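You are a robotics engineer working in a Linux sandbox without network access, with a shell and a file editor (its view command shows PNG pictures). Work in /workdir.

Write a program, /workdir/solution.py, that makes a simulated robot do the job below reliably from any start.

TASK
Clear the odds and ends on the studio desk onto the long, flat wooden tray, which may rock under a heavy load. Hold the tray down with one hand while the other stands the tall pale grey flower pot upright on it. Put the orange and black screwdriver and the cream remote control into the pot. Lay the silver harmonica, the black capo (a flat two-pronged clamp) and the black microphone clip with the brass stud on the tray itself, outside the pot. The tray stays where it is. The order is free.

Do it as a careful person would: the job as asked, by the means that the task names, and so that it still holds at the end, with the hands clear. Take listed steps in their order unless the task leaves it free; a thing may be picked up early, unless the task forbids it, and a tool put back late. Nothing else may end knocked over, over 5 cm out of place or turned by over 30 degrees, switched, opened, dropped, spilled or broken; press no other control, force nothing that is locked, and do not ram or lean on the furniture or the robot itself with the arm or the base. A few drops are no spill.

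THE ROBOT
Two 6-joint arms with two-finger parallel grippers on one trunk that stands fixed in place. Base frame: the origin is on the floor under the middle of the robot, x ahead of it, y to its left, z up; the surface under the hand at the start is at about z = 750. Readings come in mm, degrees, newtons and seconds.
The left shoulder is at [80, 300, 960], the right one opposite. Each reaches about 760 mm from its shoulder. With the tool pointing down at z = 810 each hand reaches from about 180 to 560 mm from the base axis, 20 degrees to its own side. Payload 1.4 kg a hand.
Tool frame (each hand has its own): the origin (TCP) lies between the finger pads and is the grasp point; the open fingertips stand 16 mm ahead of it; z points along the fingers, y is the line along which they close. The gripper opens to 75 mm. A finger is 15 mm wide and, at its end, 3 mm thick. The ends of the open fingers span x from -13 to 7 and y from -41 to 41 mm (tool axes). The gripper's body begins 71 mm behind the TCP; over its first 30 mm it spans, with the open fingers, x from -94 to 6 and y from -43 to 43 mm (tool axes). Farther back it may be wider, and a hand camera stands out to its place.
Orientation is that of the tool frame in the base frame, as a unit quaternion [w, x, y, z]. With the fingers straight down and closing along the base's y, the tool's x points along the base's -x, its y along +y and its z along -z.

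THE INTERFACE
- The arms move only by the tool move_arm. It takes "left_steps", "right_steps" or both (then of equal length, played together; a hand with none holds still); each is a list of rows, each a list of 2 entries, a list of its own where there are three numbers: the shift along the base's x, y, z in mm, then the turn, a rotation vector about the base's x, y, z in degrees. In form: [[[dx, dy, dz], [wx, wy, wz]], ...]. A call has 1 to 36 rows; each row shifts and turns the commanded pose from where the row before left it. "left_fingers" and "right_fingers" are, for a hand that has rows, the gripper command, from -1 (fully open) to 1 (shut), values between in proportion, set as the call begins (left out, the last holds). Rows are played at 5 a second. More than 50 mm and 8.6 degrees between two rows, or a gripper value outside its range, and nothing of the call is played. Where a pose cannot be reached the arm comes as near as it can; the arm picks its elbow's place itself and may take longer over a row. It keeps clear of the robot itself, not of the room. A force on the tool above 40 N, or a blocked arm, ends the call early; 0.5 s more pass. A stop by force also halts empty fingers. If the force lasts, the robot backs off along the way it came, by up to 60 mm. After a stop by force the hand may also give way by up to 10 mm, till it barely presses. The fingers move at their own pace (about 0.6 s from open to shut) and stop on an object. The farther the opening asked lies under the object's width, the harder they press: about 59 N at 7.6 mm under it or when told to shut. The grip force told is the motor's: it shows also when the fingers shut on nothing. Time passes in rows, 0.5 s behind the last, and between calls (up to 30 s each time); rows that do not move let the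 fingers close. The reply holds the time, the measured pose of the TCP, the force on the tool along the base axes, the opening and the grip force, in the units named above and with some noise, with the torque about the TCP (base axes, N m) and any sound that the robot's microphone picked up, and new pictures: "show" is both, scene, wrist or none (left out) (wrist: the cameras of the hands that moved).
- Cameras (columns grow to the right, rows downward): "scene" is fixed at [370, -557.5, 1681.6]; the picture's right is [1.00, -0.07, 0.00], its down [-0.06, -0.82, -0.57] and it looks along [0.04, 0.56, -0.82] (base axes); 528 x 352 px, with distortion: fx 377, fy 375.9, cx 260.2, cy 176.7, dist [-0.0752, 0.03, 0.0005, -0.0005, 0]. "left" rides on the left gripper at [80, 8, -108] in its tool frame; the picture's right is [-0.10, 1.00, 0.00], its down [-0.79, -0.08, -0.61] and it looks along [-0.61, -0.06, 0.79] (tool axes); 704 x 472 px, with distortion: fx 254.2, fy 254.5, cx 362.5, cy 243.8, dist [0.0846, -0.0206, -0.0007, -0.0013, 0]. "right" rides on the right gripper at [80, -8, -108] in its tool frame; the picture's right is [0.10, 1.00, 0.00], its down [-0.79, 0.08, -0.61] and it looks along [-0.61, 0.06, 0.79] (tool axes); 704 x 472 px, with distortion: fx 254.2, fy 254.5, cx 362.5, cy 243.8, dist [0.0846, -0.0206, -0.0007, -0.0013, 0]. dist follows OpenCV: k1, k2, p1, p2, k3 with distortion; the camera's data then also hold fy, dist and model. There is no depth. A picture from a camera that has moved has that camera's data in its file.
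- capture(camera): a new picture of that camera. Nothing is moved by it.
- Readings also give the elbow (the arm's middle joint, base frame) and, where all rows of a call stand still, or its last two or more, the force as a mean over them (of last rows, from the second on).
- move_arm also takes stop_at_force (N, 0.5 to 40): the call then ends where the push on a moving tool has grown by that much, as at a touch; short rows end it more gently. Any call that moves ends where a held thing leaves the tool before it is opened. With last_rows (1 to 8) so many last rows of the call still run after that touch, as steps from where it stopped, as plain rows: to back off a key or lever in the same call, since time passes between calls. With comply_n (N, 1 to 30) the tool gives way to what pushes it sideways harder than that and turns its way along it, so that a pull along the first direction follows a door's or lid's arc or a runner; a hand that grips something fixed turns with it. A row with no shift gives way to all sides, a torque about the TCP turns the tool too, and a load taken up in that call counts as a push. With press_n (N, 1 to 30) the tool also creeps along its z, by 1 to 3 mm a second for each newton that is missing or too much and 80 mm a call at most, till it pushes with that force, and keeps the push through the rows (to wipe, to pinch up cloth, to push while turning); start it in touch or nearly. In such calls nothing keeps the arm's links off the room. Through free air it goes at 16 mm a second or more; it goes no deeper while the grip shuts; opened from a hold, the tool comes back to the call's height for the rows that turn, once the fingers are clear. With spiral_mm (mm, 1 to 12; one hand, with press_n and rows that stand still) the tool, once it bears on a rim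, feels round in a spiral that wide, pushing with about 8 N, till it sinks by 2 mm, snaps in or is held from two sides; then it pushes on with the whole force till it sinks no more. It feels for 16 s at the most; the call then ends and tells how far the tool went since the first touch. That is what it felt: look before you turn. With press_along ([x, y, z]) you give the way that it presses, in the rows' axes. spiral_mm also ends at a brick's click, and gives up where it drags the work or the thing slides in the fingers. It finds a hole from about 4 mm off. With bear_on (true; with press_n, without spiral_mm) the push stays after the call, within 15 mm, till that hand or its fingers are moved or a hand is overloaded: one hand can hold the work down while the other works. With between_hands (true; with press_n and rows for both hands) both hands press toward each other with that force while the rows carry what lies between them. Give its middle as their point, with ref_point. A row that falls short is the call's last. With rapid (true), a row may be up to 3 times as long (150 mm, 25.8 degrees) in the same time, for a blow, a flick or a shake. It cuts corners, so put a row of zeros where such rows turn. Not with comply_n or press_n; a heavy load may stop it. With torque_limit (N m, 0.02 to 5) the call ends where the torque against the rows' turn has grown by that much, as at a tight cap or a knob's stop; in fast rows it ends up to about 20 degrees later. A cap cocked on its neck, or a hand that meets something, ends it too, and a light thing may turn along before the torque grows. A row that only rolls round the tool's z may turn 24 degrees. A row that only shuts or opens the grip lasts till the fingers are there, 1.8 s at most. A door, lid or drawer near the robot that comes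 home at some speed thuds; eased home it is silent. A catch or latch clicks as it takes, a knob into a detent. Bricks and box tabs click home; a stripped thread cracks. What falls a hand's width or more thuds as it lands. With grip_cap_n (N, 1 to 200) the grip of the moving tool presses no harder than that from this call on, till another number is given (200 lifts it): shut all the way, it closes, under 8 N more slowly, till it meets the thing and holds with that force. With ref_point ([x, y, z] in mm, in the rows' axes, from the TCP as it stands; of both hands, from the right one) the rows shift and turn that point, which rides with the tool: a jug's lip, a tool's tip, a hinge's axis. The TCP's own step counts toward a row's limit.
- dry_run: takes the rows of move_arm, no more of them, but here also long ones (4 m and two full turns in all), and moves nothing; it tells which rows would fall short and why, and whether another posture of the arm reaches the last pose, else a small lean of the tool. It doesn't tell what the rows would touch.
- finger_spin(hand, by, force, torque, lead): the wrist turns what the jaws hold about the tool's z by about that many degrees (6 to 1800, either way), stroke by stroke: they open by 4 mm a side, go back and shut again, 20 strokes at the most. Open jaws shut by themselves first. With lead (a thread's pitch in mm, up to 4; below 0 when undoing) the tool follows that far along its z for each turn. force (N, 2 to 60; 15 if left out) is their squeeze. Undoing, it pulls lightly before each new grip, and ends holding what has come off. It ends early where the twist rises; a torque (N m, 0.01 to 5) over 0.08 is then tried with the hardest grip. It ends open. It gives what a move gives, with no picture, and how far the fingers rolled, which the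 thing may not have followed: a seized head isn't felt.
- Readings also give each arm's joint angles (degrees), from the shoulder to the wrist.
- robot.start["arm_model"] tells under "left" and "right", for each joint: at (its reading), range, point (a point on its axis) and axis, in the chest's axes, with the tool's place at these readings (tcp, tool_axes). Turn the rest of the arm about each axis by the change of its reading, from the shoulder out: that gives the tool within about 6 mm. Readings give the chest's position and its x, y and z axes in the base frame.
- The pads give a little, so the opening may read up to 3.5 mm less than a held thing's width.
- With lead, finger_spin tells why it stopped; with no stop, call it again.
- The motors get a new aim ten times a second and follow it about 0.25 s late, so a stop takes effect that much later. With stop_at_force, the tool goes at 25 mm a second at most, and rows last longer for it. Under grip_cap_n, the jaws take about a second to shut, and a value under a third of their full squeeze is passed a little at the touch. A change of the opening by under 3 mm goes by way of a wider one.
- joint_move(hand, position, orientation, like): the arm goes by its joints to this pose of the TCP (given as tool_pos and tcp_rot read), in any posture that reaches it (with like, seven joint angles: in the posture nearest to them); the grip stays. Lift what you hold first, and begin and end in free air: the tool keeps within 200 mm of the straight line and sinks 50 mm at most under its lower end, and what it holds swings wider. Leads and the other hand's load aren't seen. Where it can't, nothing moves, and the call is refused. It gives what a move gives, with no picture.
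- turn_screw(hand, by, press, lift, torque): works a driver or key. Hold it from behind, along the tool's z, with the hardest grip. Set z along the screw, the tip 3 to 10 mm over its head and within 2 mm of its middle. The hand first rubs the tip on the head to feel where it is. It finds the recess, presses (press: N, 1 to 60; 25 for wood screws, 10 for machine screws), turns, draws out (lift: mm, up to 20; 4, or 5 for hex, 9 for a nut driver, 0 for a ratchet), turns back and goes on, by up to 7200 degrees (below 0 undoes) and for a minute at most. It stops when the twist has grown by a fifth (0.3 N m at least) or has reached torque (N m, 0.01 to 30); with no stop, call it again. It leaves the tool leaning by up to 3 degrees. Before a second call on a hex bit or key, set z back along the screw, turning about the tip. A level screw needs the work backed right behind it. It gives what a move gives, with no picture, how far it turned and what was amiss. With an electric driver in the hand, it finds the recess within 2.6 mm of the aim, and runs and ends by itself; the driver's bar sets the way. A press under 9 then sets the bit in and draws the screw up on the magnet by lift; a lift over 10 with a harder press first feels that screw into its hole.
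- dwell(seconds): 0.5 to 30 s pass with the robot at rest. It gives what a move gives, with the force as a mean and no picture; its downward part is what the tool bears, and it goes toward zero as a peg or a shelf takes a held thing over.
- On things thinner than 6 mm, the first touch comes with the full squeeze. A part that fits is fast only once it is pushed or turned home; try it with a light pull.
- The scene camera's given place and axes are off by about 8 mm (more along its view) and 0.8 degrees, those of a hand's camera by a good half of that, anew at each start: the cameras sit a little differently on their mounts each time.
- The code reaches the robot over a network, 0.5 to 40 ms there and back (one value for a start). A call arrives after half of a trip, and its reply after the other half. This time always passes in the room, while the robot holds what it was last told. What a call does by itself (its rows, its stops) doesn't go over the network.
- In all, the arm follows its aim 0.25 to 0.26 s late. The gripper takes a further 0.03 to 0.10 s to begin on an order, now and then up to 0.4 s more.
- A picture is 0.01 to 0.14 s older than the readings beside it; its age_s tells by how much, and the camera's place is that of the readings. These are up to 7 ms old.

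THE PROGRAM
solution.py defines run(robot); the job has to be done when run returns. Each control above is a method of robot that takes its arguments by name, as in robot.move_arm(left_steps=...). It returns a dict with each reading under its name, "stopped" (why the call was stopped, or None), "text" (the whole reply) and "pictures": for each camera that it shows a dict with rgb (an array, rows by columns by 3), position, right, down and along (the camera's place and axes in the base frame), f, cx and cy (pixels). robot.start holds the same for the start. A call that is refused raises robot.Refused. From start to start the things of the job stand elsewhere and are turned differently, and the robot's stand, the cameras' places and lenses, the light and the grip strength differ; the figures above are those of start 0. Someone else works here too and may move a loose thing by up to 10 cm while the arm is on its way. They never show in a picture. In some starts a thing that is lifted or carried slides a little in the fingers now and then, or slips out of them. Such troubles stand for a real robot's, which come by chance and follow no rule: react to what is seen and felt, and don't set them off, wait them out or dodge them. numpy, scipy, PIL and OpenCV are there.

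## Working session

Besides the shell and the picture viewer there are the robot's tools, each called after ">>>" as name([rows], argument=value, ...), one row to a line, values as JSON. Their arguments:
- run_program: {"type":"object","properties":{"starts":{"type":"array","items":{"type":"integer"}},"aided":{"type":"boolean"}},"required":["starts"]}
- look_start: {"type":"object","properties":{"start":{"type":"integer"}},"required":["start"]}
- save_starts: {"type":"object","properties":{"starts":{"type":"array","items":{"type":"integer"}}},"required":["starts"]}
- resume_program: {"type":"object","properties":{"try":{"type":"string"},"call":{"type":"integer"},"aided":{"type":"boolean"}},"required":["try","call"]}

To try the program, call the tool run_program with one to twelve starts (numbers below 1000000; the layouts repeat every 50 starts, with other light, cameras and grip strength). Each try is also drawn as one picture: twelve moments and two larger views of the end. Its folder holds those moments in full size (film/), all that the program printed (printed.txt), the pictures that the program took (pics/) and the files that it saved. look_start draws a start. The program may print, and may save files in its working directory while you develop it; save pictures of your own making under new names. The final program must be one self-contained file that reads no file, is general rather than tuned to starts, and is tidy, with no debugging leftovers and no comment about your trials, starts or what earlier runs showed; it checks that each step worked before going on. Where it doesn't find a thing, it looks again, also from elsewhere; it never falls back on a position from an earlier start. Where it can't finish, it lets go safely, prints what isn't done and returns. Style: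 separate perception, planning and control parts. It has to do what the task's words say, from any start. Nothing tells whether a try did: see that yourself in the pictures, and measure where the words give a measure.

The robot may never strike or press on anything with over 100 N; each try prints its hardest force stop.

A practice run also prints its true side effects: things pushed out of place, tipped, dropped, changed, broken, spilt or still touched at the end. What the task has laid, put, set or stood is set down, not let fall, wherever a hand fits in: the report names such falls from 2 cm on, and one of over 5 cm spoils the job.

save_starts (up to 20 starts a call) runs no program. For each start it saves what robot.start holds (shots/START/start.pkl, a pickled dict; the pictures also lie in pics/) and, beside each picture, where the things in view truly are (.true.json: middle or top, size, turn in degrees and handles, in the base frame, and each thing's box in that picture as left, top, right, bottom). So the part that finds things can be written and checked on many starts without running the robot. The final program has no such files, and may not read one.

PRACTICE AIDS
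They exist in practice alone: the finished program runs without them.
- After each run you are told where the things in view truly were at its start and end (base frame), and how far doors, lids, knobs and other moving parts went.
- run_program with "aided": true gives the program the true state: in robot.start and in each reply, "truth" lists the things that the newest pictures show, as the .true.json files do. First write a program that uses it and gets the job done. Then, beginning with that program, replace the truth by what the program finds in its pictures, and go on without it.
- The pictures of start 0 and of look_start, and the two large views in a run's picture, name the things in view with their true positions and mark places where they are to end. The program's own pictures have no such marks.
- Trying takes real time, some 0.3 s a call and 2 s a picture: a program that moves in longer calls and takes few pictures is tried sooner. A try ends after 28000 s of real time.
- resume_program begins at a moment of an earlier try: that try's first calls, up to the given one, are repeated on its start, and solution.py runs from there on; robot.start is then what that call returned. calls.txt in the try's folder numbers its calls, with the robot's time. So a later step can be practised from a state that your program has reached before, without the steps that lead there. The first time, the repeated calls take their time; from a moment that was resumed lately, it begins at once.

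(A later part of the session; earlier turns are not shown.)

```bash
cd /workdir && cat parts/c_things.py parts/d_desk.py
```

```text
# =============================================================================
# Perception: the things, found by matching their shapes and colours in the pictures
# =============================================================================

POT_HEIGHT, POT_RADIUS, POT_FOOT, POT_WALL, POT_FLOOR = 185.0, 73.0, 60.0, 8.0, 9.0
CIRCLE = turn(2, np.arange(0, 360, 15.0))[..., 0]


def rod(start, end, radius):
    """Corners of a round bar."""
    start, end = np.array(start, float), np.array(end, float)
    across = np.linalg.svd((end - start)[None])[2][1:]
    ring = radius * CIRCLE[::2, :2] @ across
    return np.vstack([start + ring, end + ring])


def along_edges(corners):
    """Points on the lines from the first half of a part's corners to the second half."""
    return np.linspace(*np.split(corners, 2), 7).reshape(-1, 3)


def capo_parts(hand):
    parts = [("black", box_corners((10, 18), (-35, 27), (0, 12))), ("black", rod((21, -34, 6), (21, 31, 6), 5)),
             ("black", rod((-24, 31, 6), (24, 31, 6), 5)), ("black", rod((-7, 27, 6), (-19, -31, 6), 4.5)),
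             ("metal", rod((-7, 27, 6), (-7, 27, 13), 6))]
    return [(look, corners * [1, hand, 1]) for look, corners in parts]


def clip_parts(roll):
    """A tube that is open on one side, with the stud on its wall."""
    arc = turn(0, np.linspace(130, 410, 11))[..., 1]
    walls = [np.vstack([radius * arc[k:k + 3] + [x, 0, 0] for x in (-27.5, 27.5) for radius in (14, 17.5)]) for k in range(0, 10, 2)]
    parts = [("black", wall) for wall in walls] + [("warm", rod((0, -17, 0), (0, -34, 0), 7.5))]
    return [(look, corners @ turn(0, roll).T + [0, 0, 17]) for look, corners in parts]


# For each thing the ways it can lie; each is a list of convex parts (look, corners) over the origin.
SHAPES = {
    "pot": [[("grey", np.vstack([POT_FOOT * CIRCLE, POT_RADIUS * CIRCLE + POT_HEIGHT * UP]))]],
    "screwdriver": [[("metal", rod((-10, 0, 15), (102, 0, 13), 3)), ("warm", rod((-101, 0, 15), (-88, 0, 15), 14)),
                     ("warm", rod((-32, 0, 15), (-11, 0, 15), 13)), ("black", rod((-88, 0, 15), (-32, 0, 15), 16))]],
    "clip": [clip_parts(0), clip_parts(-60)],
    "capo": [capo_parts(1), capo_parts(-1)],
    "remote": [[("cream", box_corners((-55, 55), (-17, 17), (0, 11)))]],
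    "harmonica": [[("metal", box_corners((-51, 51), (-14, 14), (0, 20)))]],
    "tablet": [[("teal", box_corners((-48, 48), (-102, 102), (4, 5)) @ turn(1, -42).T + 59 * UP)]],
}
UPRIGHT = ("pot", "tablet")
CELL = 2.0
PLAN_ORIGIN = np.array([250.0, -640])
PLAN = grid(PLAN_ORIGIN[0] + CELL * np.arange(280), PLAN_ORIGIN[1] + CELL * np.arange(620))


def ramp(x, low, high):
    return np.clip((x - low) / (high - low), 0, 1)


def fill(image, pixels, value):
    cv2.fillConvexPoly(image, cv2.convexHull(np.round(pixels * 8).astype(np.int32)), value, shift=3)


def plan_pixels(points):
    return (points[..., 1::-1] - PLAN_ORIGIN[::-1]) / CELL


def plan_cell(points):
    return tuple(np.clip(np.round((points[..., k] - PLAN_ORIGIN[k]) / CELL), 0, PLAN.shape[k] - 1).astype(int) for k in (0, 1))


def on_tray(tray, points, margin=0.0):
    return (abs((points[..., :2] - tray[:2]) @ turn(2, tray[2])[:2, :2]) < TRAY_HALF - margin).all(-1)


def ground_under(tray, points):
    return np.where(on_tray(tray, points), BOARD, DESK)


class Thing:
    """A thing that lies at place (x, y, yaw) on a surface of height ground."""

    def __init__(self, name, parts, place, ground, quality=0.0):
        self.name, self.parts, self.place, self.ground, self.quality = name, parts, np.array(place, float), ground, quality
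        self.pose = flat_pose(self.place, ground)
        self.solids = [apply(self.pose, corners) for _, corners in parts]
        self.looks = ["ground"] + sorted({look for look, _ in parts})

    def at(self, place, ground=None):
        return Thing(self.name, self.parts, place, self.ground if ground is None else ground, self.quality)

    def overlaps(self, other):
        """Whether the two cover a common patch of the ground."""
        outlines = [[cv2.convexHull(np.float32(solid[:, :2])) for solid in thing.solids] for thing in (self, other)]
        return any(cv2.intersectConvexConvex(a, b)[0] > 30 for a, b in itertools.product(*outlines))


class Sight:
    """A view with its pixels sorted by look, each from 0 to 1, and with its edges."""

    def __init__(self, view, tray, front):
        self.view, self.camera, self.usable = view, view.camera(), view.usable.copy()
        below = view.trace(DESK)
        self.over_desk = (below[..., 0] > front).astype(np.float32)
        board = on_tray(tray, below, -1) | on_tray(tray, view.trace(LIP - 3), -1)
        tint, light = view.tint, view.light - np.float32(0.25) * board
        pale = np.maximum(board, 0.85 * ramp(light, -0.05, 0.2))  # the tray's wood, and glare on the desk
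        neutral = ramp(tint, 0.15 + 0.22 * pale, 0.35 + 0.12 * pale)
        dark, warm = ramp(-light, 0.45, 0.95), ramp(-tint, 0.1, 0.3)
        wood = (1 - neutral) * (1 - dark) * (1 - warm)
        shadow = ramp(-tint, -0.14, -0.08) * (1 - warm) * ramp(light, -1.3, -1.0)
        self.looks = {"wood": np.maximum(wood, shadow), "warm": warm, "teal": ramp(tint, 0.75, 0.95),
                      "ground": (1 - neutral) * (1 - warm) * (1 - 0.25 * dark) * ramp(light, -1.7, -1.2),
                      "metal": (1 - wood) * (1 - warm) * (1 - 0.7 * ramp(tint, 0.55, 0.65) * ramp(-light, 0.1, 0.5)) * (1 - 0.4 * dark),
                      "black": np.maximum(dark * (1 - warm), neutral * ramp(-light, 0.0, 0.4)),
                      "cream": neutral * ramp(light, -0.3, 0.1), "grey": neutral * ramp(light, -0.9, -0.5) * ramp(-tint, -0.85, -0.7)}
        self.edge_distances = view.edge_distances()
        self.looks["plain"] = ramp(tint, 0.25, 0.4) * ramp(-tint, -0.95, -0.8) * ramp(view.light, -1.5, -1.1) * ramp(self.edge_distances.min(0), -2, 2)

    def project(self, points):
        return self.view.project(points, self.camera)

    def pixels_per_mm(self, points):
        return self.view.lens["f"] / np.linalg.norm(points - self.camera[:3, 3], axis=-1)

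    def hide(self, things):
        """Leaves out the pixels of things that are accounted for."""
        self.usable = self.view.usable.copy()
        for points in (along_edges(solid) for thing in things for solid in thing.solids):
            pixels = self.project(points[(points - self.camera[:3, 3]) @ self.camera[:3, 2] > 10])
            if len(pixels):
                fill(self.usable, np.vstack([pixels + d for d in 2 * CIRCLE[::6, :2]]), 0)

    def share_seen(self, thing):
        return self.view.sample(self.usable, self.project(np.vstack([along_edges(solid) for solid in thing.solids]))).mean()

    def on_edge(self, pixels, along, tolerance):
        """How nearly each pixel lies on an edge that runs in the given direction."""
        count, rows, columns = self.edge_distances.shape
        way = np.round(np.arctan2(along[..., 1], along[..., 0]) / np.pi * count) % count
        stacked = np.stack([pixels[..., 0], np.clip(pixels[..., 1], 0, rows - 1) + way * rows], -1)
        return bell(View.sample(self.edge_distances.reshape(-1, columns), stacked), tolerance)

    def tally(self, thing, band):
        """Matching and usable pixels of the thing's outline, of the ground in a band round it, and of each of its looks."""
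        outlines = [self.project(solid) for solid in thing.solids]
        scales = self.pixels_per_mm(np.array([solid.mean(0) for solid in thing.solids]))
        rim = band * int(np.clip(4.3 * scales[0], 2, 7))
        low = np.maximum(np.vstack(outlines).min(0).astype(int) - rim - 1, 0)
        high = np.minimum(np.vstack(outlines).max(0).astype(int) + rim + 2, self.usable.shape[::-1])
        counts = np.zeros((len(thing.looks) + 1, 2))
        if (high > low).all():
            window = np.s_[low[1]:high[1], low[0]:high[0]]
            labels, usable = np.zeros((high - low)[::-1], np.uint8), self.usable[window]
            for k in np.argsort(scales):
                fill(labels, outlines[k] - low, 1 + thing.looks.index(thing.parts[k][0]))
            for contour in cv2.findContours(labels, cv2.RETR_EXTERNAL, cv2.CHAIN_APPROX_NONE)[0]:
                pixels, weights = contour[:, 0] + low, usable[contour[:, 0, 1], contour[:, 0, 0]]
                along = np.roll(pixels, 3, 0) - np.roll(pixels, -3, 0)
                counts[0] += weights @ self.on_edge(pixels, along, 1 + scales[0]), weights.sum()
            around = cv2.dilate(labels, np.ones((2 * rim + 1,) * 2, np.uint8)) > 0
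            labels[around & (labels == 0) & (self.over_desk[window] > 0)] = 1
            for k, look in enumerate(thing.looks, 1):
                weights = usable[labels == k]
                counts[k] = weights @ self.looks[look][window][labels == k], weights.sum()
        return counts


def agreement(sights, thing, band=1):
    """How well the pictures bear the thing out, from 0 to 1; a wide band of ground round it counts double."""
    counts = sum(sight.tally(thing, band) for sight in sights)
    shares, sizes = np.log(0.03 + 0.97 * counts[:, 0] / (counts[:, 1] + 10)), np.sqrt(counts[2:, 1]) + 1e-6
    weights = {"pot": (0.2, 0.3, 0.7), "tablet": (0, 0, 1)}.get(thing.name, (0.3, 0.3 * min(band, 2), 0.6))
    return np.exp(weights @ np.r_[shares[:2], sizes @ shares[2:] / sizes.sum()])


def fit(sights, thing, steps=(4, 2, 1, 0.5)):
    """The thing moved to where it agrees best with the pictures that show it."""
    seen = [(sight.share_seen(thing), sight) for sight in sights]
    sights = sorted((s for share, s in seen if share > 0.3), key=lambda s: np.linalg.norm(s.camera[:3, 3] - thing.pose[:3, 3]))[:4]
    thing = thing.at(thing.place)
    thing.quality = agreement(sights, thing) if sights else 0.0
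    length = np.linalg.norm(np.vstack(thing.solids)[:, :2] - thing.place[:2], axis=1).max()
    ways = np.array([[1, 0, 0], [0, 1, 0], [0, 0, 70 / length]])[:2 if thing.name in UPRIGHT else 3] @ turn(2, thing.place[2]).T
    for step in steps if sights else ():
        for _ in range(8):
            start = thing
            for way in np.vstack([ways, -ways]):
                trial = thing.at(thing.place + step * way)
                trial.quality = agreement(sights, trial)
                thing = trial if trial.quality > thing.quality else thing
            if thing is start:
                break
    if sights and thing.name != "pot":
        thing.quality = agreement(sights, thing, 4) * max(share for share, _ in seen) ** 0.3
    return thing


def rim_scores(sight, centres, step):
    """How well a picture shows the pot's rim at these places: two edges round a grey and plain mouth."""
    rings = np.array([POT_RADIUS + 0.5, POT_RADIUS - 5, 55, 33])[:, None, None] * CIRCLE
    rim, mouth = np.split(sight.project(centres[:, None] + rings.reshape(-1, 3)), 2, 1)
    rim_seen, mouth_seen = View.sample(sight.usable, rim), View.sample(sight.usable, mouth)
    loops = rim.reshape(len(rim), 2, -1, 2)
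    along = (np.roll(loops, 1, 2) - np.roll(loops, -1, 2)).reshape(rim.shape)
    edges = sight.on_edge(rim, along, 0.8 + (0.8 + 0.6 * step) * sight.pixels_per_mm(centres)[:, None])
    plain = View.sample(sight.looks["plain"], mouth)
    return (edges * rim_seen).sum(1) / np.maximum(rim_seen.sum(1), 36) * (plain * mouth_seen).sum(1) / np.maximum(mouth_seen.sum(1), 24)


def search_rim(sight, tray, allowed):
    """The best matches for the pot's rim over the allowed cells of the plan."""
    spots, found = PLAN[::2, ::2][allowed[::2, ::2]], []
    centres = spots + (ground_under(tray, spots) + POT_HEIGHT)[:, None] * UP
    scores = rim_scores(sight, centres, 4)
    for _ in range(6):
        centre = centres[np.argmax(scores)]
        scores[np.linalg.norm(centres - centre, axis=1) < 10] = 0
        for step in (1.6, 0.5):
            trials = centre + box_corners(*[step * np.arange(-4, 5)] * 3)
            fine = rim_scores(sight, trials, step - 0.5)
            centre = trials[np.argmax(fine)]
        found.append(Thing("pot", SHAPES["pot"][0], [*centre[:2], 0], ground_under(tray, centre), fine.max()))
    return found


def pot_contents(sight, pot):
    """Measures of what lies in the pot: the share of orange in its mouth, and of edges that cross its round inside."""
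    circle = turn(2, np.arange(0, 360, 1.5))[..., 0]
    levels = [(radius, POT_FLOOR) for radius in range(12, 52, 4)] + [(52 + height / 16, height) for height in range(14, 110, 8)]
    rings = sight.project(apply(pot.pose, np.concatenate([radius * circle + height * UP for radius, height in levels]))).reshape(len(levels), -1, 2)
    along = np.roll(rings, 1, 1) - np.roll(rings, -1, 1)
    along *= 1.5 / np.linalg.norm(along, axis=-1, keepdims=True)
    steps = abs(View.sample(sight.view.light, rings + along) - View.sample(sight.view.light, rings - along))
    mouth = sight.project(apply(pot.pose, np.concatenate([radius * circle + POT_HEIGHT * UP for radius in range(4, 66, 4)])))
    return (View.sample(sight.looks["warm"] * sight.view.usable, mouth).mean(),
            (ramp(steps, 0.06, 0.12) * (View.sample(sight.view.usable, rings) > 0.9)).mean())


def plan_view(sights, looks, heights):
    """The looks as seen from above at the given heights; steep and near views count most."""
    points = PLAN + np.asarray(heights)[..., None] * UP
    sums, total = {look: 0 for look in looks}, 0
    for sight in sights:
        rays, pixels = sight.camera[:3, 3] - points, sight.project(points)
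        weight = View.sample(sight.usable, pixels) * np.clip(rays[..., 2], 0, None) ** 3 / (rays ** 2).sum(-1) ** 2.5 * 9e4
        total = total + weight
        for look in looks:
            sums[look] = sums[look] + weight * View.sample(sight.looks[look], pixels)
    return {look: ((sums[look] + 0.004) / (total + 0.01)).astype(np.float32) for look in looks}


def candidates(sights, name, parts, tray, allowed, count):
    """The likeliest places of a shape, by sliding its outline over the plan view."""
    height = {"pot": 15, "tablet": 60}.get(name, np.vstack([corners for _, corners in parts])[:, 2].mean())
    ground = ground_under(tray, PLAN)
    looks = ["ground"] + [look for look, _ in parts]
    maps = {look: cv2.resize(image, None, fx=0.5, fy=0.5, interpolation=cv2.INTER_AREA)
            for look, image in plan_view(sights, set(looks), ground + height).items()}
    yaws = [0.0] if name in UPRIGHT else np.arange(0, 180 if len(parts) == 1 else 360, 12.0)
    scores, size = [], 62
    for yaw in yaws:
        labels = np.zeros((2 * size, 2 * size), np.uint8)
        for k, (_, corners) in enumerate(parts):
            corners = corners[corners[:, 2] < 1] if name == "pot" else corners
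            fill(labels, (corners @ turn(2, yaw).T)[:, 1::-1] / CELL + size + 0.5, k + 2)
        near, far = (cv2.dilate(labels, np.ones((n, n), np.uint8)) > 0 for n in (3, 11))
        labels[far & ~near] = 1
        areas = np.array([(labels == k + 1).sum() for k in range(len(looks))]) + 1
        weights = np.r_[0.4 * (name != "tablet"), 0.6 * np.sqrt(areas[1:]) / np.sqrt(areas[1:]).sum()] / areas
        kernels = {look: sum(weights[k] * (labels == k + 1) for k in range(len(looks)) if looks[k] == look) for look in maps}
        scores.append(sum(cv2.filter2D(maps[look], -1, 4 * cv2.resize(kernels[look], (size, size), interpolation=cv2.INTER_AREA)) for look in maps))
    spots, scores, found = PLAN[::2, ::2, :2] + CELL / 2, np.array(scores) * allowed[::2, ::2], []
    for _ in range(count):
        k, i, j = np.unravel_index(np.argmax(scores), scores.shape)
        found.append(Thing(name, parts, np.r_[spots[i, j], yaws[k]], ground[2 * i, 2 * j]))
        alike = abs((np.array(yaws) - yaws[k] + 180) % 360 - 180) < 50
        scores[np.ix_(alike, np.arange(max(i - 5, 0), min(i + 6, len(spots))), np.arange(max(j - 5, 0), min(j + 6, spots.shape[1])))] = 0
    return found


def search(sights, name, tray, allowed):
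    """The best matches for a thing in the allowed cells of the plan."""
    rough = [fit(sights, thing, (4,)) for parts in SHAPES[name] for thing in candidates(sights, name, parts, tray, allowed, 4)]
    rough.sort(key=lambda thing: -thing.quality)
    return [fit(sights, thing, (2, 1, 0.5)) for thing in rough[:4]]


# The agreement from which a match is taken at once; DOUBT less will do where no look shows a better one.
SURE = {"pot": 0.58, "screwdriver": 0.54, "clip": 0.62, "capo": 0.63, "remote": 0.66, "harmonica": 0.61, "tablet": 0.6}
DOUBT = 0.08
CLUTTER_LEVELS = ((3, 11), (12, 21), (22, 35))

# Fixed equipment that stands taller than the clutter, from the desk's front edge (x) and the tablet's middle (y).
EQUIPMENT = [((278, 395), (-122, 126), 35), ((297, 395), (-122, 126), 50), ((312, 395), (-122, 126), 80), ((345, 395), (-122, 126), 112),
             ((372, 900), (-900, 900), 50), ((470, 900), (-900, 900), 700), ((165, 900), (325, 900), 50), ((60, 900), (480, 900), 250),
             ((120, 900), (-900, -495), 50)]
BOOM_MICROPHONE = np.linspace([63, -500, 1089], [90, -760, 1128], 8), 36.0


class Desk:
    """What is known of the desk: the tray, the things on it and the clutter between them.

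    A thing that is lost stays in things at its likeliest place, so that the arms keep clear of that.
    """

    def __init__(self, views):
        self.calibration, self.things, self.lost = Calibration(views), {}, set()
        self.wood_seen, self.other_seen = np.zeros((2, len(CLUTTER_LEVELS)) + PLAN.shape[:2], np.float32)
        sights = [self.sight(view) for view in views]
        for name in SHAPES:
            thing = self.match(name, sights)
            if not self.accept(thing):
                self.things[name] = thing
        for sight in sights:
            self.note_clutter(sight)

    @property
    def tray(self):
        return self.calibration.tray

    @property
    def front(self):
        return self.calibration.scene[3]

    @staticmethod
    def behind_cells(sight, image):
        """What an image shows through each cell of the plan, at each of the clutter's levels."""
        rays, image = sight.camera[:3, 3] - PLAN - DESK * UP, image * sight.usable
        in_range = np.linalg.norm(rays, axis=-1) < np.minimum(3 * rays[..., 2], 480)
        return in_range * np.stack([View.sample(image, sight.project(PLAN + (DESK + level) * UP)) for level, _ in CLUTTER_LEVELS])

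    def sight(self, view):
        """Sorts a picture by look; a cell is free at a height once some picture has shown wood through it."""
        sight = Sight(view, self.tray, self.front)
        self.wood_seen = np.maximum(self.wood_seen, self.behind_cells(sight, sight.looks["wood"]))
        return sight

    def found(self, but=None):
        return [thing for name, thing in self.things.items() if name != but and name not in self.lost]

    def note_clutter(self, sight):
        sight.hide(self.found())
        self.other_seen = np.maximum(self.other_seen, self.behind_cells(sight, 1 - sight.looks["wood"]))

    def likelihood(self, name):
        """For each cell, how likely a thing is there: on the desk, not amid something much wider, and on wood if it has moved."""
        cells = (PLAN[..., 0] > self.front) & (PLAN[..., 0] < self.front + 400) & (abs(PLAN[..., 1] - self.tray[1]) < 560)
        covered = ((self.wood_seen[0] < 0.6) & ~on_tray(self.tray, PLAN)).astype(np.uint8)
        bulky = cv2.morphologyEx(covered, cv2.MORPH_OPEN, cv2.getStructuringElement(cv2.MORPH_ELLIPSE, (35, 35)))
        weights = cells * (1 - 0.15 * bulky * (name not in UPRIGHT))
        if name in self.things and self.things[name].quality > SURE[name]:
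            far = np.linalg.norm(PLAN[..., :2] - self.things[name].place[:2], axis=-1) > 160
            weights = weights * (1 - 0.15 * far * covered)
        return weights

    def match(self, name, sights):
        """A thing at the place that suits the pictures best: near where it was, or else anywhere."""
        known, weights, found = self.things.get(name), self.likelihood(name), []
        for sight in sights:
            sight.hide(self.found(name))
        if name == "pot" and len(sights) == 1:
            found = search_rim(sights[0], self.tray, weights > 0)
        else:
            if known is not None:
                found = [fit(sights, known, (6, 3, 1.5, 0.7))]
            if known is None or name in self.lost or found[0].quality < SURE[name] + 0.04:
                found += search(sights, name, self.tray, weights > 0)
        for thing in found:
            if known is None or np.linalg.norm(thing.place[:2] - known.place[:2]) > 15:
                thing.quality *= weights[plan_cell(thing.place)]
        return max(found, key=lambda thing: thing.quality)

    def accept(self, thing, doubt=0.0):
        """Takes a match for the thing's place if it is good enough, or else counts the thing as lost."""
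        if thing.quality < SURE[thing.name] - doubt:
            self.lost.add(thing.name)
            return False
        self.lost.discard(thing.name)
        self.things[thing.name] = thing
        for layer in self.other_seen:
            for solid in thing.solids:
                fill(layer, plan_pixels(solid[:, None] + 6 * CIRCLE[::3]).reshape(-1, 2), 0)
        return True

    def anchor(self):
        return np.array([self.front, self.tray[1] + 52 if "tablet" in self.lost else self.things["tablet"].place[1], 0])

    def heights(self, without=()):
        """The plan of everything that stands on the desk but the pot: the height of its top in each cell."""
        heights = np.full(PLAN.shape[:2], DESK, np.float32)
        standing, square = ~on_tray(self.tray, PLAN, -2) & (PLAN[..., 0] > self.front + 12), np.ones((3, 3), np.uint8)
        for wood, other, (_, top) in zip(self.wood_seen, self.other_seen, CLUTTER_LEVELS):
            solid = cv2.morphologyEx((standing & (wood < 0.7) & (other > 0.5)).astype(np.uint8), cv2.MORPH_OPEN, square)
            _, labels, stats, _ = cv2.connectedComponentsWithStats(cv2.morphologyEx(solid, cv2.MORPH_CLOSE, square))
            standing = (labels > 0) & (stats[labels, 4] * CELL ** 2 > 1200)
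            heights[standing] = DESK + top
        lip = self.calibration.lip_side * (TRAY_HALF[0] - np.array([0, LIP_WIDTH]))
        long = (-TRAY_HALF[1], TRAY_HALF[1])
        solids = [apply(flat_pose(self.tray, 0.0), box_corners(x, long, [top])) for x, top in (((-75, 75), BOARD), (lip, LIP))]
        solids += [box_corners(x, y, [DESK + top]) + self.anchor() for x, y, top in EQUIPMENT]
        solids += [solid for name, thing in self.things.items() if name not in (*UPRIGHT, *without) for solid in thing.solids]
        for solid in solids:
            layer = np.zeros_like(heights)
            fill(layer, plan_pixels(solid), float(solid[:, 2].max()))
            heights = np.maximum(heights, layer)
        return heights
```

```bash
cd /workdir && cat parts/e_plan.py
```

```text
# =============================================================================
# Planning: grasps, places to set things down, and free ways between them
# =============================================================================

OPEN = 75.0
HOVER, LIFT = 60.0, 45.0
PARKED = {"left": pose([310, 330, 900], tool_axes(0, 5)), "right": pose([235, -300, 920], tool_axes(0, 5))}


# Sections of a finger: their place along the tool's z, the x of their back, their thickness, and the clearance they need.
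FINGER = np.array([(-58, -94, 25, 7), (-38, -67, 19, 5), (-18, -40, 13, 4), (0, -18, 7.5, 3.5), (8, -12, 5, 3), (16, -7, 3, 3)])


def hand_points(width, levels=FINGER[:, 0]):
    """Points on the fingers and the gripper's body in tool axes, and the clearance that each of them needs."""
    points, margins = [], []
    for z, back, thick, margin in zip(*[np.interp(levels, FINGER[:, 0], column) for column in FINGER.T]):
        across = np.array([-1, 1])[:, None] * (width / 2 + np.array([0, thick]))
        points.append(box_corners(np.linspace(back, 7, 2 + int(7 - back) // 30), across.ravel(), [z]))
        margins += [margin] * len(points[-1])
    points.append(np.vstack([box_corners((-94, -60, -25, 8), (-17, 17), [-62]), box_corners((-94, -43, 8), (-50, 50), (-80, -101))]))
    return np.vstack(points), np.array(margins + [8] * len(points[-1]), float)


def outer_points(thing):
    """Points spread over a thing's outside, in its own axes."""
    if thing.name == "pot":
        return np.vstack([(POT_FOOT + (POT_RADIUS - POT_FOOT) * f) * CIRCLE[::2] + f * POT_HEIGHT * UP for f in (0, 0.2, 0.6, 1)])
    points = []
    for _, corners in thing.parts:
        low, high = corners.min(0), corners.max(0)
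        points.append(box_corners(*[np.linspace(a, b, 2 + int(b - a) // 28) for a, b in zip(low, high)]))
    points = np.vstack(points)
    return points[np.unique(np.round(points / 9), axis=0, return_index=True)[1]]


class Obstacles:
    """Distances to all that one arm has to keep clear of."""

    TOPS = DESK + np.array([8, 14.5, 21, 35, 50, 80, 112, 250, 700], np.float32)

    def __init__(self, desk, side, other_pose=None, without=()):
        self.desk, self.side = desk, side
        self.pot = None if "pot" in without else desk.things.get("pot")
        heights = desk.heights(without)
        layers = [cv2.distanceTransform((heights < below + 0.6).astype(np.uint8), cv2.DIST_L2, 5) for below in [DESK, *self.TOPS[:-1]]]
        self.layers = np.minimum(np.stack(layers, -1), 1000) * CELL
        other = PARKED[OTHER[side]] if other_pose is None else other_pose
        centres, radii = arm_spheres(OTHER[side], inverse_kinematics(OTHER[side], other))
        self.centres = np.vstack([centres[[1, 2, 4, 5, 7, 10, 15]], apply(other, [[-5, 0, -10], [-40, 0, -65]]), BOOM_MICROPHONE[0] + desk.anchor()])
        self.radii = np.r_[radii[[1, 2, 4, 5, 7, 10, 15]] + 15, 50, 85, [BOOM_MICROPHONE[1]] * len(BOOM_MICROPHONE[0])]

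    def distance(self, points, ground=DESK, open_pot=False):
        """The surface of height ground, and all below it, is left out."""
        points, first = points.astype(np.float32), int(ground > DESK)
        i, j = plan_cell(points)
        distance = np.sqrt((self.layers[i, j, first:] ** 2 + np.maximum(points[..., 2:] - self.TOPS[first:], 0) ** 2).min(-1))
        centres = self.centres.astype(np.float32)
        squares = (points ** 2).sum(-1, keepdims=True) - 2 * points @ centres.T + (centres ** 2).sum(-1)
        distance = np.minimum(distance, (np.sqrt(np.maximum(squares, 0)) - self.radii.astype(np.float32)).min(-1))
        if self.pot is not None:
            height = points[..., 2] - self.pot.ground
            outside = np.linalg.norm(points[..., :2] - self.pot.place[:2], axis=-1) - np.interp(height, [0, POT_HEIGHT], [POT_FOOT, POT_RADIUS])
            beside = np.maximum(outside, -outside - POT_WALL) if open_pot else outside
            distance = np.minimum(distance, np.hypot(np.maximum(beside, 0), np.maximum(height - POT_HEIGHT, 0)))
        return distance

    def apart(self, points):
        """The level distance to all that stands higher than the tray's lip."""
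        return self.layers[(*plan_cell(points), 2)]

    def gaps(self, T, width, load=None, ground=DESK, open_pot=False):
        """For tool poses: the gap at each point of the hand, the arm and the load, its height, and the gap it needs."""
        hand, margins = hand_points(width)
        if load is not None:
            hand, margins = np.vstack([hand, load]), np.r_[margins, 4 + 0.04 * np.linalg.norm(load, axis=1)]
        centres, radii = arm_spheres(self.side, inverse_kinematics(self.side, T))
        points, radii = np.concatenate([apply(T, hand), centres], -2), np.r_[np.zeros(len(hand)), radii]
        margins = np.r_[margins, [12] * 9, [8] * 7]
        return self.distance(points, ground, open_pot) - radii, points[..., 2] - radii - ground, margins

    def room(self, T, width, load=None, ground=DESK, open_pot=False):
        """The least gap as a multiple of the gap needed; fingers and load may touch the ground, and get by with less."""
        gaps, heights, margins = self.gaps(T, width, load, ground, open_pot)
        count = len(hand_points(width)[0])
        bulky = np.r_[np.nonzero(margins[:count] >= 5)[0], np.arange(-16, 0)]
        room = (np.minimum(gaps, 1.5 * heights)[..., bulky] / margins[bulky]).min(-1)
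        return np.minimum((gaps / margins).min(-1), 3 * room - 2)

    def headroom(self, T):
        """The least gap between the arm and the other arm or the microphone."""
        centres, radii = arm_spheres(self.side, inverse_kinematics(self.side, T))
        return (np.linalg.norm(centres[..., None, :] - self.centres, axis=-1) - self.radii - radii[:, None]).min((-1, -2))

    def reach(self, T):
        """How far the joints stay from their limits, in degrees."""
        margin = joint_margin(inverse_kinematics(self.side, T))
        near = margin > -12
        if near.any():
            margin[near] = joint_margin(self.desk.calibration.joints(self.side, T[near]))
        return margin


def pulled_taut(corners, passable):
    """A way whose corners are drawn towards the straight line as far as it stays passable."""
    for share, k in itertools.product((0.5, 0.5, 0.25), range(1, len(corners) - 1)):
        before, corner, after = corners[k - 1:k + 2]
        chord = np.linspace(before, after, 11)
        corner = corner + share * (chord[np.argmin(np.linalg.norm(chord - corner, axis=1))] - corner)
        if passable(before, corner) and passable(corner, after):
            corners[k] = corner
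    return corners


def route(obstacles, start, goal, width, load=None, urgent=False):
    """Tool poses from start to goal between which the joints can go straight, or None; a load is kept low."""
    side, random = obstacles.side, np.random.default_rng(1)
    ends = inverse_kinematics(side, np.stack([start, goal]))

    def slack(T):
        gaps, heights, margins = obstacles.gaps(T, width, load)
        return np.minimum(gaps, heights) - margins

    end_slack = slack(forward_kinematics(side, ends)) - 3

    def clear(T, spare):
        away = [np.linalg.norm(T[:, :3, 3] - end[:3, 3], axis=1)[:, None] for end in (start, goal)]
        return (slack(T) >= np.minimum(np.minimum(*[s + 0.06 * d for s, d in zip(end_slack, away)]), spare)).all(-1)

    def passable(a, b, spare):
        return clear(forward_kinematics(side, np.linspace(a, b, 3 + int(abs(b - a).max() / 1.6))), spare).all()

    if passable(*ends, 14):
        return np.stack([start, goal])
    for spread, spare in ((0.5, 14), (1.0, 14), (1.3, 14), (0.25, 8), (0.8, 5))[:5 if urgent else 3]:
        along, size = np.clip(random.uniform(-0.4, 1.4, (900, 1)), 0, 1), spread * random.uniform(0.3, 1, (900, 1))
        nodes = ends[0] + along * (ends[1] - ends[0])
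        moved = nudged(forward_kinematics(side, nodes), size * random.normal(size=(900, 6)) * [90, 90, 70, 16, 16, 24])
        nodes = np.where(random.random((900, 1)) < 0.6, inverse_kinematics(side, moved), nodes + size * random.normal(size=(900, 6)) * 28)
        nodes = nodes[joint_margin(nodes) > 5]
        nodes = np.vstack([ends, nodes[clear(forward_kinematics(side, nodes), spare)][:130]])
        places = forward_kinematics(side, nodes)[:, :3, 3]
        too_high = np.maximum(places[:, 2] - places[:2, 2].max(), 0) * (load is not None)
        costs = np.linalg.norm(places[:, None] - places, axis=-1) + 2 * np.linalg.norm(nodes[:, None] - nodes, axis=-1) + 20 + 2 * too_high
        tested = set()
        for _ in range(350):
            before, way = dijkstra(costs, indices=0, return_predecessors=True)[1], [1]
            while way[-1] > 0:
                way.append(before[way[-1]])
            if way[-1] < 0:
                break
            for a, b in zip(way, way[1:]):
                if (a, b) not in tested and not passable(nodes[a], nodes[b], spare):
                    costs[a, b] = costs[b, a] = 0
                    break
                tested.add((a, b))
            else:
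                corners = pulled_taut(nodes[way[::-1]], lambda a, b: passable(a, b, spare))
                return np.concatenate([start[None], forward_kinematics(side, corners[1:-1]), goal[None]])
    return None


# Ways to grip each thing, in its own axes: the place (x, y), the direction across which the fingers close, the
# width there, the widest opening to come with, the height that the fingertips have to get under, and the grip's merit.
GRIPS = {
    "screwdriver": [(x, 0, 0, 32, 58, 18, worth) for x, worth in ((-76, 1.3), (-60, 1.2), (-46, 1.0), (-24, 0.0))],
    "remote": [(x, 0, 0, 34, 60, 11, 1 + abs(x) / 80) for x in (-42, -28, -12, 12, 28, 42)],
    "harmonica": [(x, 0, 0, 28, 58, 18, 1 - abs(x) / 80) for x in (-30, -15, 0, 15, 30)],
    "capo": [(4, 2, 90, 43, 66, 8, 0.9), (18, -12, 90, 16, 34, 9, 0.5), (18, -22, 90, 16, 36, 9, 0.4),
             (-15, -12, 79, 9, 30, 8, 0.4), (-17, -21, 79, 9, 32, 8, 0.3)],
    "clip": [(0, -8, 0, 52, OPEN, 20, 0.9), (0, -8, 90, 55, OPEN, 12, 0.6)],
}
NARROWER, TIGHT = 0.6, 0.4  # the factor between the plays of the openings tried, and the least room for a grasp
POT_GRIP_DEPTH, POT_SWING = 20.0, 11.0
MAX_SLANT, MAX_FALL = {"remote": 38.0, "screwdriver": 26.0}, 115.0  # of a thing that is let go in the pot, which the hand can't enter


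class Grasp:
    """The tool's pose at a thing, and the thing's pose in the tool's axes once the fingers have shut."""

    def __init__(self, side, thing, T, skew, width, opening, score):
        self.side, self.thing, self.pose, self.skew = side, thing, T, skew
        self.width, self.opening, self.score = width, opening, score
        squared = pose(T[:3, 3], turn(2, -skew) @ T[:3, :3])
        self.in_hand = np.linalg.inv(squared) @ thing.pose
        self.load = apply(self.in_hand, outer_points(thing))

    def released_at(self, T, ground):
        """The thing as it lies once the fingers have opened at this pose."""
        T = T @ self.in_hand
        return self.thing.at([T[0, 3], T[1, 3], np.degrees(np.arctan2(T[1, 0], T[0, 0]))], ground)

    def following(self, thing):
        """The same grasp of the thing as it has now been seen, or None if that is too different."""
        change = twist_between(self.thing.pose, thing.pose)
        if thing.parts is not self.thing.parts or np.linalg.norm(change) > 25:
            return None
        return Grasp(self.side, thing, thing.pose @ np.linalg.inv(self.thing.pose) @ self.pose, self.skew, self.width, self.opening, self.score)


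def unlikeness(in_hand, other):
    """How differently a thing lies in the hand; 1 is about 7 degrees or 20 mm."""
    return abs(in_hand - other)[..., :3, :].max(-2) @ [8, 4, 0, 0.05]


def options(*choices):
    return [a.ravel() for a in np.meshgrid(*choices, indexing="ij")]


def merit(obstacles, T, width, above, load=None, ground=DESK, open_pot=False, least=1.0):
    """Scores poses, to be reached from the given height, by room and reach; -inf where they won't do."""
    score = np.full(len(T), -np.inf)
    reach = obstacles.reach(T)
    able = np.nonzero(reach > 1)[0]
    reach[able] = np.minimum(reach[able], 1 + obstacles.reach(shifted(T[able], above * UP)))
    able = np.nonzero(reach > 1)[0]
    room = obstacles.room(T[able], width, load, ground, open_pot)
    if above:
        fits = room >= least
        room[fits] = np.minimum(room[fits], 1.3 * obstacles.room(shifted(T[able[fits]], above * UP), width, load, ground, open_pot))
    score[able] = np.where(room >= least, 2 - 2 / np.clip(room, least, 4) + np.minimum(reach[able], 8) / 12, -np.inf)
    return score


def in_picture(camera, points):
    """The share of the points that a hand's camera has in its picture, above the fingers."""
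    right, down, depth = np.moveaxis(apply(np.linalg.inv(camera), points), -1, 0)
    return ((abs(right) < 1.2 * depth) & (down > -0.85 * depth) & (down < 0.12 * depth)).mean(-1)


def grip_poses(thing, x, y, yaw, lean, tilt, height, opening):
    """Tool poses with the pads round a point of the thing and the lower fingertip on the ground."""
    R = tool_axes(yaw, lean, tilt)
    T = pose(apply(thing.pose, [[x, y, 0]]) - R @ [1.0, 0, 16] + 0.6 * height * tool_axes(yaw, lean) @ [0.5, 0, 1], R)
    T[:, 2, 3] = thing.ground - (R[:, 2] @ hand_points(opening)[0].T).min(1)
    return T


def grasps(obstacles, thing, tried):
    """All ways to grasp a flat-lying thing with one hand, best first; those like one tried before rank lower."""
    desk, mirror, found = obstacles.desk, -1 if thing.parts is SHAPES["capo"][1] else 1, []
    choices = options([-24, -12, 0, 12, 24] if thing.name == "capo" else [-10, 0, 10], [0, 180], np.arange(-30, 43, 6), np.arange(-28, 29, 4))
    for (x, y, direction, width, widest, height, worth), narrowing in itertools.product(GRIPS[thing.name], NARROWER ** np.arange(3)):
        if thing.parts is SHAPES["clip"][1]:
            y, width = y / 3, min(width, 55 if direction else 42)
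        opening, (skew, flip, lean, tilt) = width + narrowing * (widest - width), choices
        bite = height - (width / 2 + 3 + (width / 2) * (thing.name in ("remote", "harmonica"))) * abs(np.sin(np.radians(tilt)))
        play = opening * np.cos(np.radians(tilt)) - width / np.cos(np.radians(skew)) - 12 * abs(np.tan(np.radians(skew)))
        skew, flip, lean, tilt, bite, play = np.array([*choices, bite, play])[:, (bite > 3) & (play > 6)]
        T = grip_poses(thing, x, mirror * y, thing.place[2] + mirror * direction + skew + flip, lean, tilt, height, opening)
        score = merit(obstacles, T, opening, HOVER, ground=thing.ground, least=TIGHT)
        score += worth - 4 / np.minimum(bite, 12) - 9 / play - abs(skew) / 40 - abs(tilt) / 40 - (lean / 60) ** 2
        tips = apply(T, hand_points(opening, [8, 16])[0])  # one that hangs over an edge has to stay above it
        borne = on_tray(desk.tray, tips, 4) if thing.ground > DESK else tips[..., 0] > desk.front + 5
        able = np.isfinite(score) & (borne | (tips[..., 2] > thing.ground + 2.4)).all(1)
        T, score, skew = T[able], score[able], skew[able]
        score -= 2 * ramp(-np.minimum(*[obstacles.headroom(shifted(T, up * UP)) for up in (HOVER, 140)]), -45, 10)
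        score -= 2 * ramp(-in_picture(shifted(T, HOVER * UP) @ desk.calibration.mounts[obstacles.side], apply(thing.pose, outer_points(thing))), -0.6, -0.2)
        if thing.name in INTO_POT:  # it goes in deepest with its long end ahead of the fingers, on the camera's side
            score += -np.sign(x) * thing.pose[:3, 0] @ T[:, :3, :3] @ [0.2, 0, 0.8]
        score -= sum(0.5 * bell(unlikeness(np.linalg.inv(T) @ thing.pose, grasp.in_hand), 3) for grasp in tried)
        found += [(*entry, width, opening) for entry in zip(score, T, skew)]
    found.sort(key=lambda entry: -entry[0])
    return (Grasp(obstacles.side, thing, *entry[1:], entry[0]) for entry in found)


def pot_grasps(obstacles, pot):
    """Ways to pinch the pot's rim, best first."""
    yaw, edge, lean = options(np.arange(-70, 71, 5), [-1, 1], np.arange(24, 55, 6))
    T = pose(apply(pot.pose, [[0, 0, POT_HEIGHT - POT_GRIP_DEPTH]]) + (POT_RADIUS - 4) * edge[:, None] * turn(2, yaw)[..., 1], tool_axes(yaw, lean))
    sideways = abs(inverse_kinematics(obstacles.side, T)[:, 4] - 90)
    score = merit(obstacles, T, 52, HOVER, open_pot=True) - abs(lean - 42) / 30 - sideways / 40
    return (Grasp(obstacles.side, pot, T[k], 0, 9, 52, score[k]) for k in np.argsort(-score) if np.isfinite(score[k]))


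def flat_middle(desk):
    """The frame in the middle of the tray's flat part, with y to the robot's left."""
    return flat_pose(desk.tray, BOARD) @ pose([-desk.calibration.lip_side * LIP_WIDTH / 2, 0, 0])


def set_downs(obstacles, grasp, spots, turns):
    """Tool poses that stand the held thing on the tray at these spots, turned so, and their scores."""
    places = np.c_[apply(flat_middle(obstacles.desk), spots)[:, :2], grasp.thing.place[2] + turns]
    T = flat_pose(places, BOARD) @ np.linalg.inv(grasp.in_hand)
    load = grasp.load
    if grasp.thing.name == "pot":  # its foot only just fits beside the lip
        load = load[outer_points(grasp.thing)[:, 2] > LIP - BOARD]
    return T, merit(obstacles, T, min(grasp.opening, grasp.width + 22), LIFT, load, BOARD) - abs(turns) / 200


def lay_pose(obstacles, grasp, layout):
    """Where on the tray to lay a thing: well inside its edges, and as far from the pot as may be."""
    x, y, turns = options([-24, -12, 0, 12, 24], np.arange(-190, 191, 10), np.arange(-135, 136, 15))
    spots, axes = np.c_[x, y, 0 * x], turn(2, grasp.thing.place[2] + turns - obstacles.desk.tray[2])
    outline = apply(pose(spots, axes), outer_points(grasp.thing))
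    inside = (TRAY_HALF - [LIP_WIDTH / 2, 0] - abs(outline[..., :2])).min((1, 2))
    from_pot = abs(outline[..., 1] - layout.pot_spot).min(1) - POT_RADIUS
    able = (inside > 10) & (from_pot > 15) & (obstacles.apart(apply(flat_middle(obstacles.desk), outline)).min(1) >= layout.gap)
    T, score = set_downs(obstacles, grasp, spots[able], turns[able])
    score += np.minimum(inside[able], 24) / 20 + from_pot[able] / 50
    return T[np.argmax(score)] if np.isfinite(score).any() else None


def pot_pose(obstacles, grasp, layout):
    """Where to stand the pot; hanging by its rim, it has its foot swung towards the hand."""
    turns = np.arange(-40, 41, 4)
    to_hand = turn(2, turns - obstacles.desk.tray[2]) @ ((grasp.pose - grasp.thing.pose)[:3, 3] * [1, 1, 0]) / POT_RADIUS
    T, score = set_downs(obstacles, grasp, [-4.0 * obstacles.desk.calibration.lip_side, layout.pot_spot, 0] - POT_SWING * to_hand, turns)
    score -= abs(inverse_kinematics(obstacles.side, T)[:, 4] - 90) / 40
    return T[np.argmax(score)] if np.isfinite(score).any() else None


def holding_pose(obstacles, layout):
    """Where the shut fingers press on the tray, far from the pot."""
    x, y, yaw, lean = options([-40, -20, 0, 20, 40], SIGN[obstacles.side] * np.arange(20, 201, 10), np.arange(-60, 61, 15), [-8, 0, 8, 16])
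    R = tool_axes(yaw, lean)
    T = pose(apply(flat_middle(obstacles.desk), np.c_[x, y, 0 * x]) - R @ [5.0, 0, 16], R)
    score = merit(obstacles, T, 0, HOVER, ground=BOARD) + np.minimum(abs(y - layout.pot_spot), 280) / 100 - abs(x) / 80 - abs(lean) / 40 - abs(yaw) / 150
    return T[np.argmax(score)] if np.isfinite(score).any() else None


def depth_in_pot(grasp, T):
    """How far above the pot's foot each tool pose has to stay, lowered straight down, for hand and load to clear the pot."""
    hand, margins = hand_points(grasp.width + 16, np.arange(-58, 17, 8.2))
    camera = box_corners((10, 35, 60, 85, 102), (-22, 0, 22), (-92, -112, -134))
    points, margins = apply(T, np.vstack([hand, camera, grasp.load])), np.r_[margins, [8] * len(camera), [8] * len(grasp.load)] + 2
    radius = np.linalg.norm(points[..., :2], axis=-1)
    below = np.interp(radius + margins + POT_WALL, [POT_FOOT, POT_RADIUS], [POT_FLOOR, POT_HEIGHT])
    return (np.where(radius - margins > POT_RADIUS, 0, below) + margins - points[..., 2]).max(-1)


def insertion(obstacles, grasp):
    """Tool poses that lower the held thing into the pot, its long end first, and their score; or None."""
    pot, random, n = obstacles.pot, np.random.default_rng(2), 900
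    corners = outer_points(grasp.thing)
    end = np.array([corners[:, 0].max() * (1 if np.linalg.inv(grasp.in_hand)[0, 3] < 0 else -1), 0, corners[:, 2].mean()])
    tip, axis = apply(grasp.in_hand, [end])[0], grasp.in_hand[:3, 0] * np.sign(end[0])
    slant = MAX_SLANT[grasp.thing.name] * np.sqrt(random.random(n))
    R = from_rotvec(slant[:, None] * turn(2, random.uniform(0, 360, n))[..., 0]) @ Rotation.align_vectors([-UP], [axis])[0].as_matrix()
    T = pose((random.normal(size=(n, 3)) * 16 - R @ tip / 2) * [1, 1, 0], R)
    T[:, 2, 3] = depth_in_pot(grasp, T)
    fall = apply(T, [tip])[:, 0, 2] - POT_FLOOR
    able = fall < MAX_FALL
    yaws = np.arange(0, 360, 15) + random.uniform(0, 15, (able.sum(), 1))
    T, cost = (pose(pot.pose[:3, 3], turn(2, yaws)) @ T[able, None]).reshape(-1, 4, 4), np.repeat((fall / 80 + slant / 100)[able], 24)
    reach = np.minimum(*[joint_margin(inverse_kinematics(obstacles.side, shifted(T, up * UP))) for up in (0, 50)])
    likely = np.argsort(np.where(reach > 2, cost - np.minimum(reach, 10) / 12, np.inf))[:min(200, (reach > 2).sum())]
    T = T[likely]
    score = merit(obstacles, T, grasp.width + 16, 50, grasp.load, open_pot=True) - cost[likely]
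    for k in np.argsort(-score)[:min(8, np.isfinite(score).sum())]:
        entries = np.r_[np.zeros((1, 3)), random.normal(size=(59, 3)) * 14]
        entries = from_rotvec(entries[np.argsort(np.linalg.norm(entries, axis=1))]) @ T[k, :3, :3]
        lowest = T[k] @ pose(tip)
        mouth = np.r_[(lowest[:2, 3] + pot.place[:2]) / 2, pot.ground + POT_HEIGHT + 32]
        for entry in entries[obstacles.reach(pose(mouth - entries @ tip, entries)) > 1][:5]:
            way = straight_line(pose(mouth, entry), lowest, 15) @ pose(-tip)
            if obstacles.reach(way).min() > 0 and obstacles.room(way, grasp.width + 16, grasp.load, open_pot=True).min() >= 1:
                return way, score[k]
    return None


ONTO_TRAY, INTO_POT = ("harmonica", "clip", "capo", "pot"), ("remote", "screwdriver")

# How the tray is filled: the pot's spot along it, from its middle, and the gap between the things laid; the best first.
Layout = namedtuple("Layout", "pot_spot gap")
LAYOUTS = (Layout(-110, 14), Layout(-140, 14), Layout(-110, 8), Layout(-60, 8), Layout(-140, 0))


def delivery(obstacles, grasp, layout):
    """Tool poses from above the place where the held thing belongs down to it, and their score; or None."""
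    if grasp.thing.name in INTO_POT:
        return insertion(obstacles, grasp)
    T = (pot_pose if grasp.thing.name == "pot" else lay_pose)(obstacles, grasp, layout)
    if T is None:
        return None
    length_used = np.ptp(apply(np.linalg.inv(flat_middle(obstacles.desk)) @ T, grasp.load)[:, 1]) * (grasp.thing.name != "pot")
    return np.stack([shifted(T, LIFT * UP), T]), -max(length_used - 55, 0) / 60


def plan_transfer(desk, name, layout, tried=()):
    """The best grasp of a thing that also lets the hand bring it to its place, with the way down to that; or None."""
    thing, best, best_score = desk.things[name], None, -np.inf
    for side in SIGN:
        other_pose = holding_pose(Obstacles(desk, OTHER[side]), layout) if name == "pot" else PARKED[OTHER[side]]
        if other_pose is None:
            continue
        around, rest, weighed = Obstacles(desk, side, other_pose), Obstacles(desk, side, other_pose, [name]), []
        for grasp in pot_grasps(around, thing) if name == "pot" else grasps(around, thing, tried):
            if len(weighed) > 40 or best_score > grasp.score + 0.6 * (name in INTO_POT):
                break
            if all(unlikeness(grasp.in_hand, other) > (2.0 if name in INTO_POT else 1.5) for other in weighed):
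                weighed.append(grasp.in_hand)
                way, score = delivery(rest, grasp, layout) or (None, -np.inf)
                if grasp.score + score > best_score and route(rest, shifted(grasp.pose, LIFT * UP), way[0], grasp.width, grasp.load) is not None:
                    best, best_score = (grasp, way), grasp.score + score
    return best


def sequence(desk, names, layout):
    """The longest order in which these things can be brought to the tray one after another."""
    best = []
    for name in names:
        plan = plan_transfer(desk, name, layout) if len(best) < len(names) else None
        if plan is not None:
            after = copy.copy(desk)
            after.things = {**desk.things, name: plan[0].released_at(plan[1][-1], BOARD)}
            best = max(best, [name] + sequence(after, [n for n in names if n != name], layout), key=len)
    return best


def schedule(desk, names, laid, present):
    """An order and a layout for the things that go on the tray; at need one of those laid already is moved to make room."""
    layouts = list(dict.fromkeys(layout if "pot" in names else layout._replace(pot_spot=present.pot_spot) for layout in LAYOUTS))
    best = [], present
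    for moved, layout in [([], layout) for layout in layouts] + [([name], layouts[-1]) for name in laid]:
        order = sequence(desk, moved + names, layout)
        if len(order) == len(moved + names):
            return order, layout
        if not moved and len(order) > len(best[0]):
            best = order, layout
    return best


def look_pose(obstacles, start, point, radius, distance, steepness, attempt):
    """A pose near start from which the hand's camera looks steeply and freely at a level disc; or None."""
    side, random, n = obstacles.side, np.random.default_rng(attempt), 2500
    mount = obstacles.desk.calibration.mounts[side]
    R = tool_axes(random.uniform(-120, 120, n), random.uniform(-32, 55, n), random.uniform(-20, 20, n))
    rays = np.c_[random.uniform(-0.3, 0.3, n), random.uniform(-0.55, -0.2, n), np.ones(n)]
    rays = (R @ mount[:3, :3] @ rays[..., None])[..., 0] / np.linalg.norm(rays, axis=1, keepdims=True)
    T = pose(point - distance * random.uniform(0.9, 1.25, (n, 1)) * rays - R @ mount[:3, 3], R)
    score = merit(obstacles, T, OPEN, 0) + 3 * in_picture(T @ mount, point + radius * CIRCLE) - steepness * rays[:, 2] + attempt * random.random(n)
    score -= np.linalg.norm(inverse_kinematics(side, T) - inverse_kinematics(side, start), axis=1) / 120
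    able = np.nonzero(np.isfinite(score) & (T[:, 2, 3] > max(DESK + 70, point[2] + 40)))[0]
    able = able[obstacles.room(T[able], OPEN) > 2.5]
    if obstacles.pot is not None and np.linalg.norm(point[:2] - obstacles.pot.place[:2]) > POT_RADIUS:
        able = able[obstacles.distance(point - np.arange(70, distance, 20)[:, None] * rays[able, None]).min(1) > 20]
    return T[able[np.argmax(score[able])]] if len(able) else None
```

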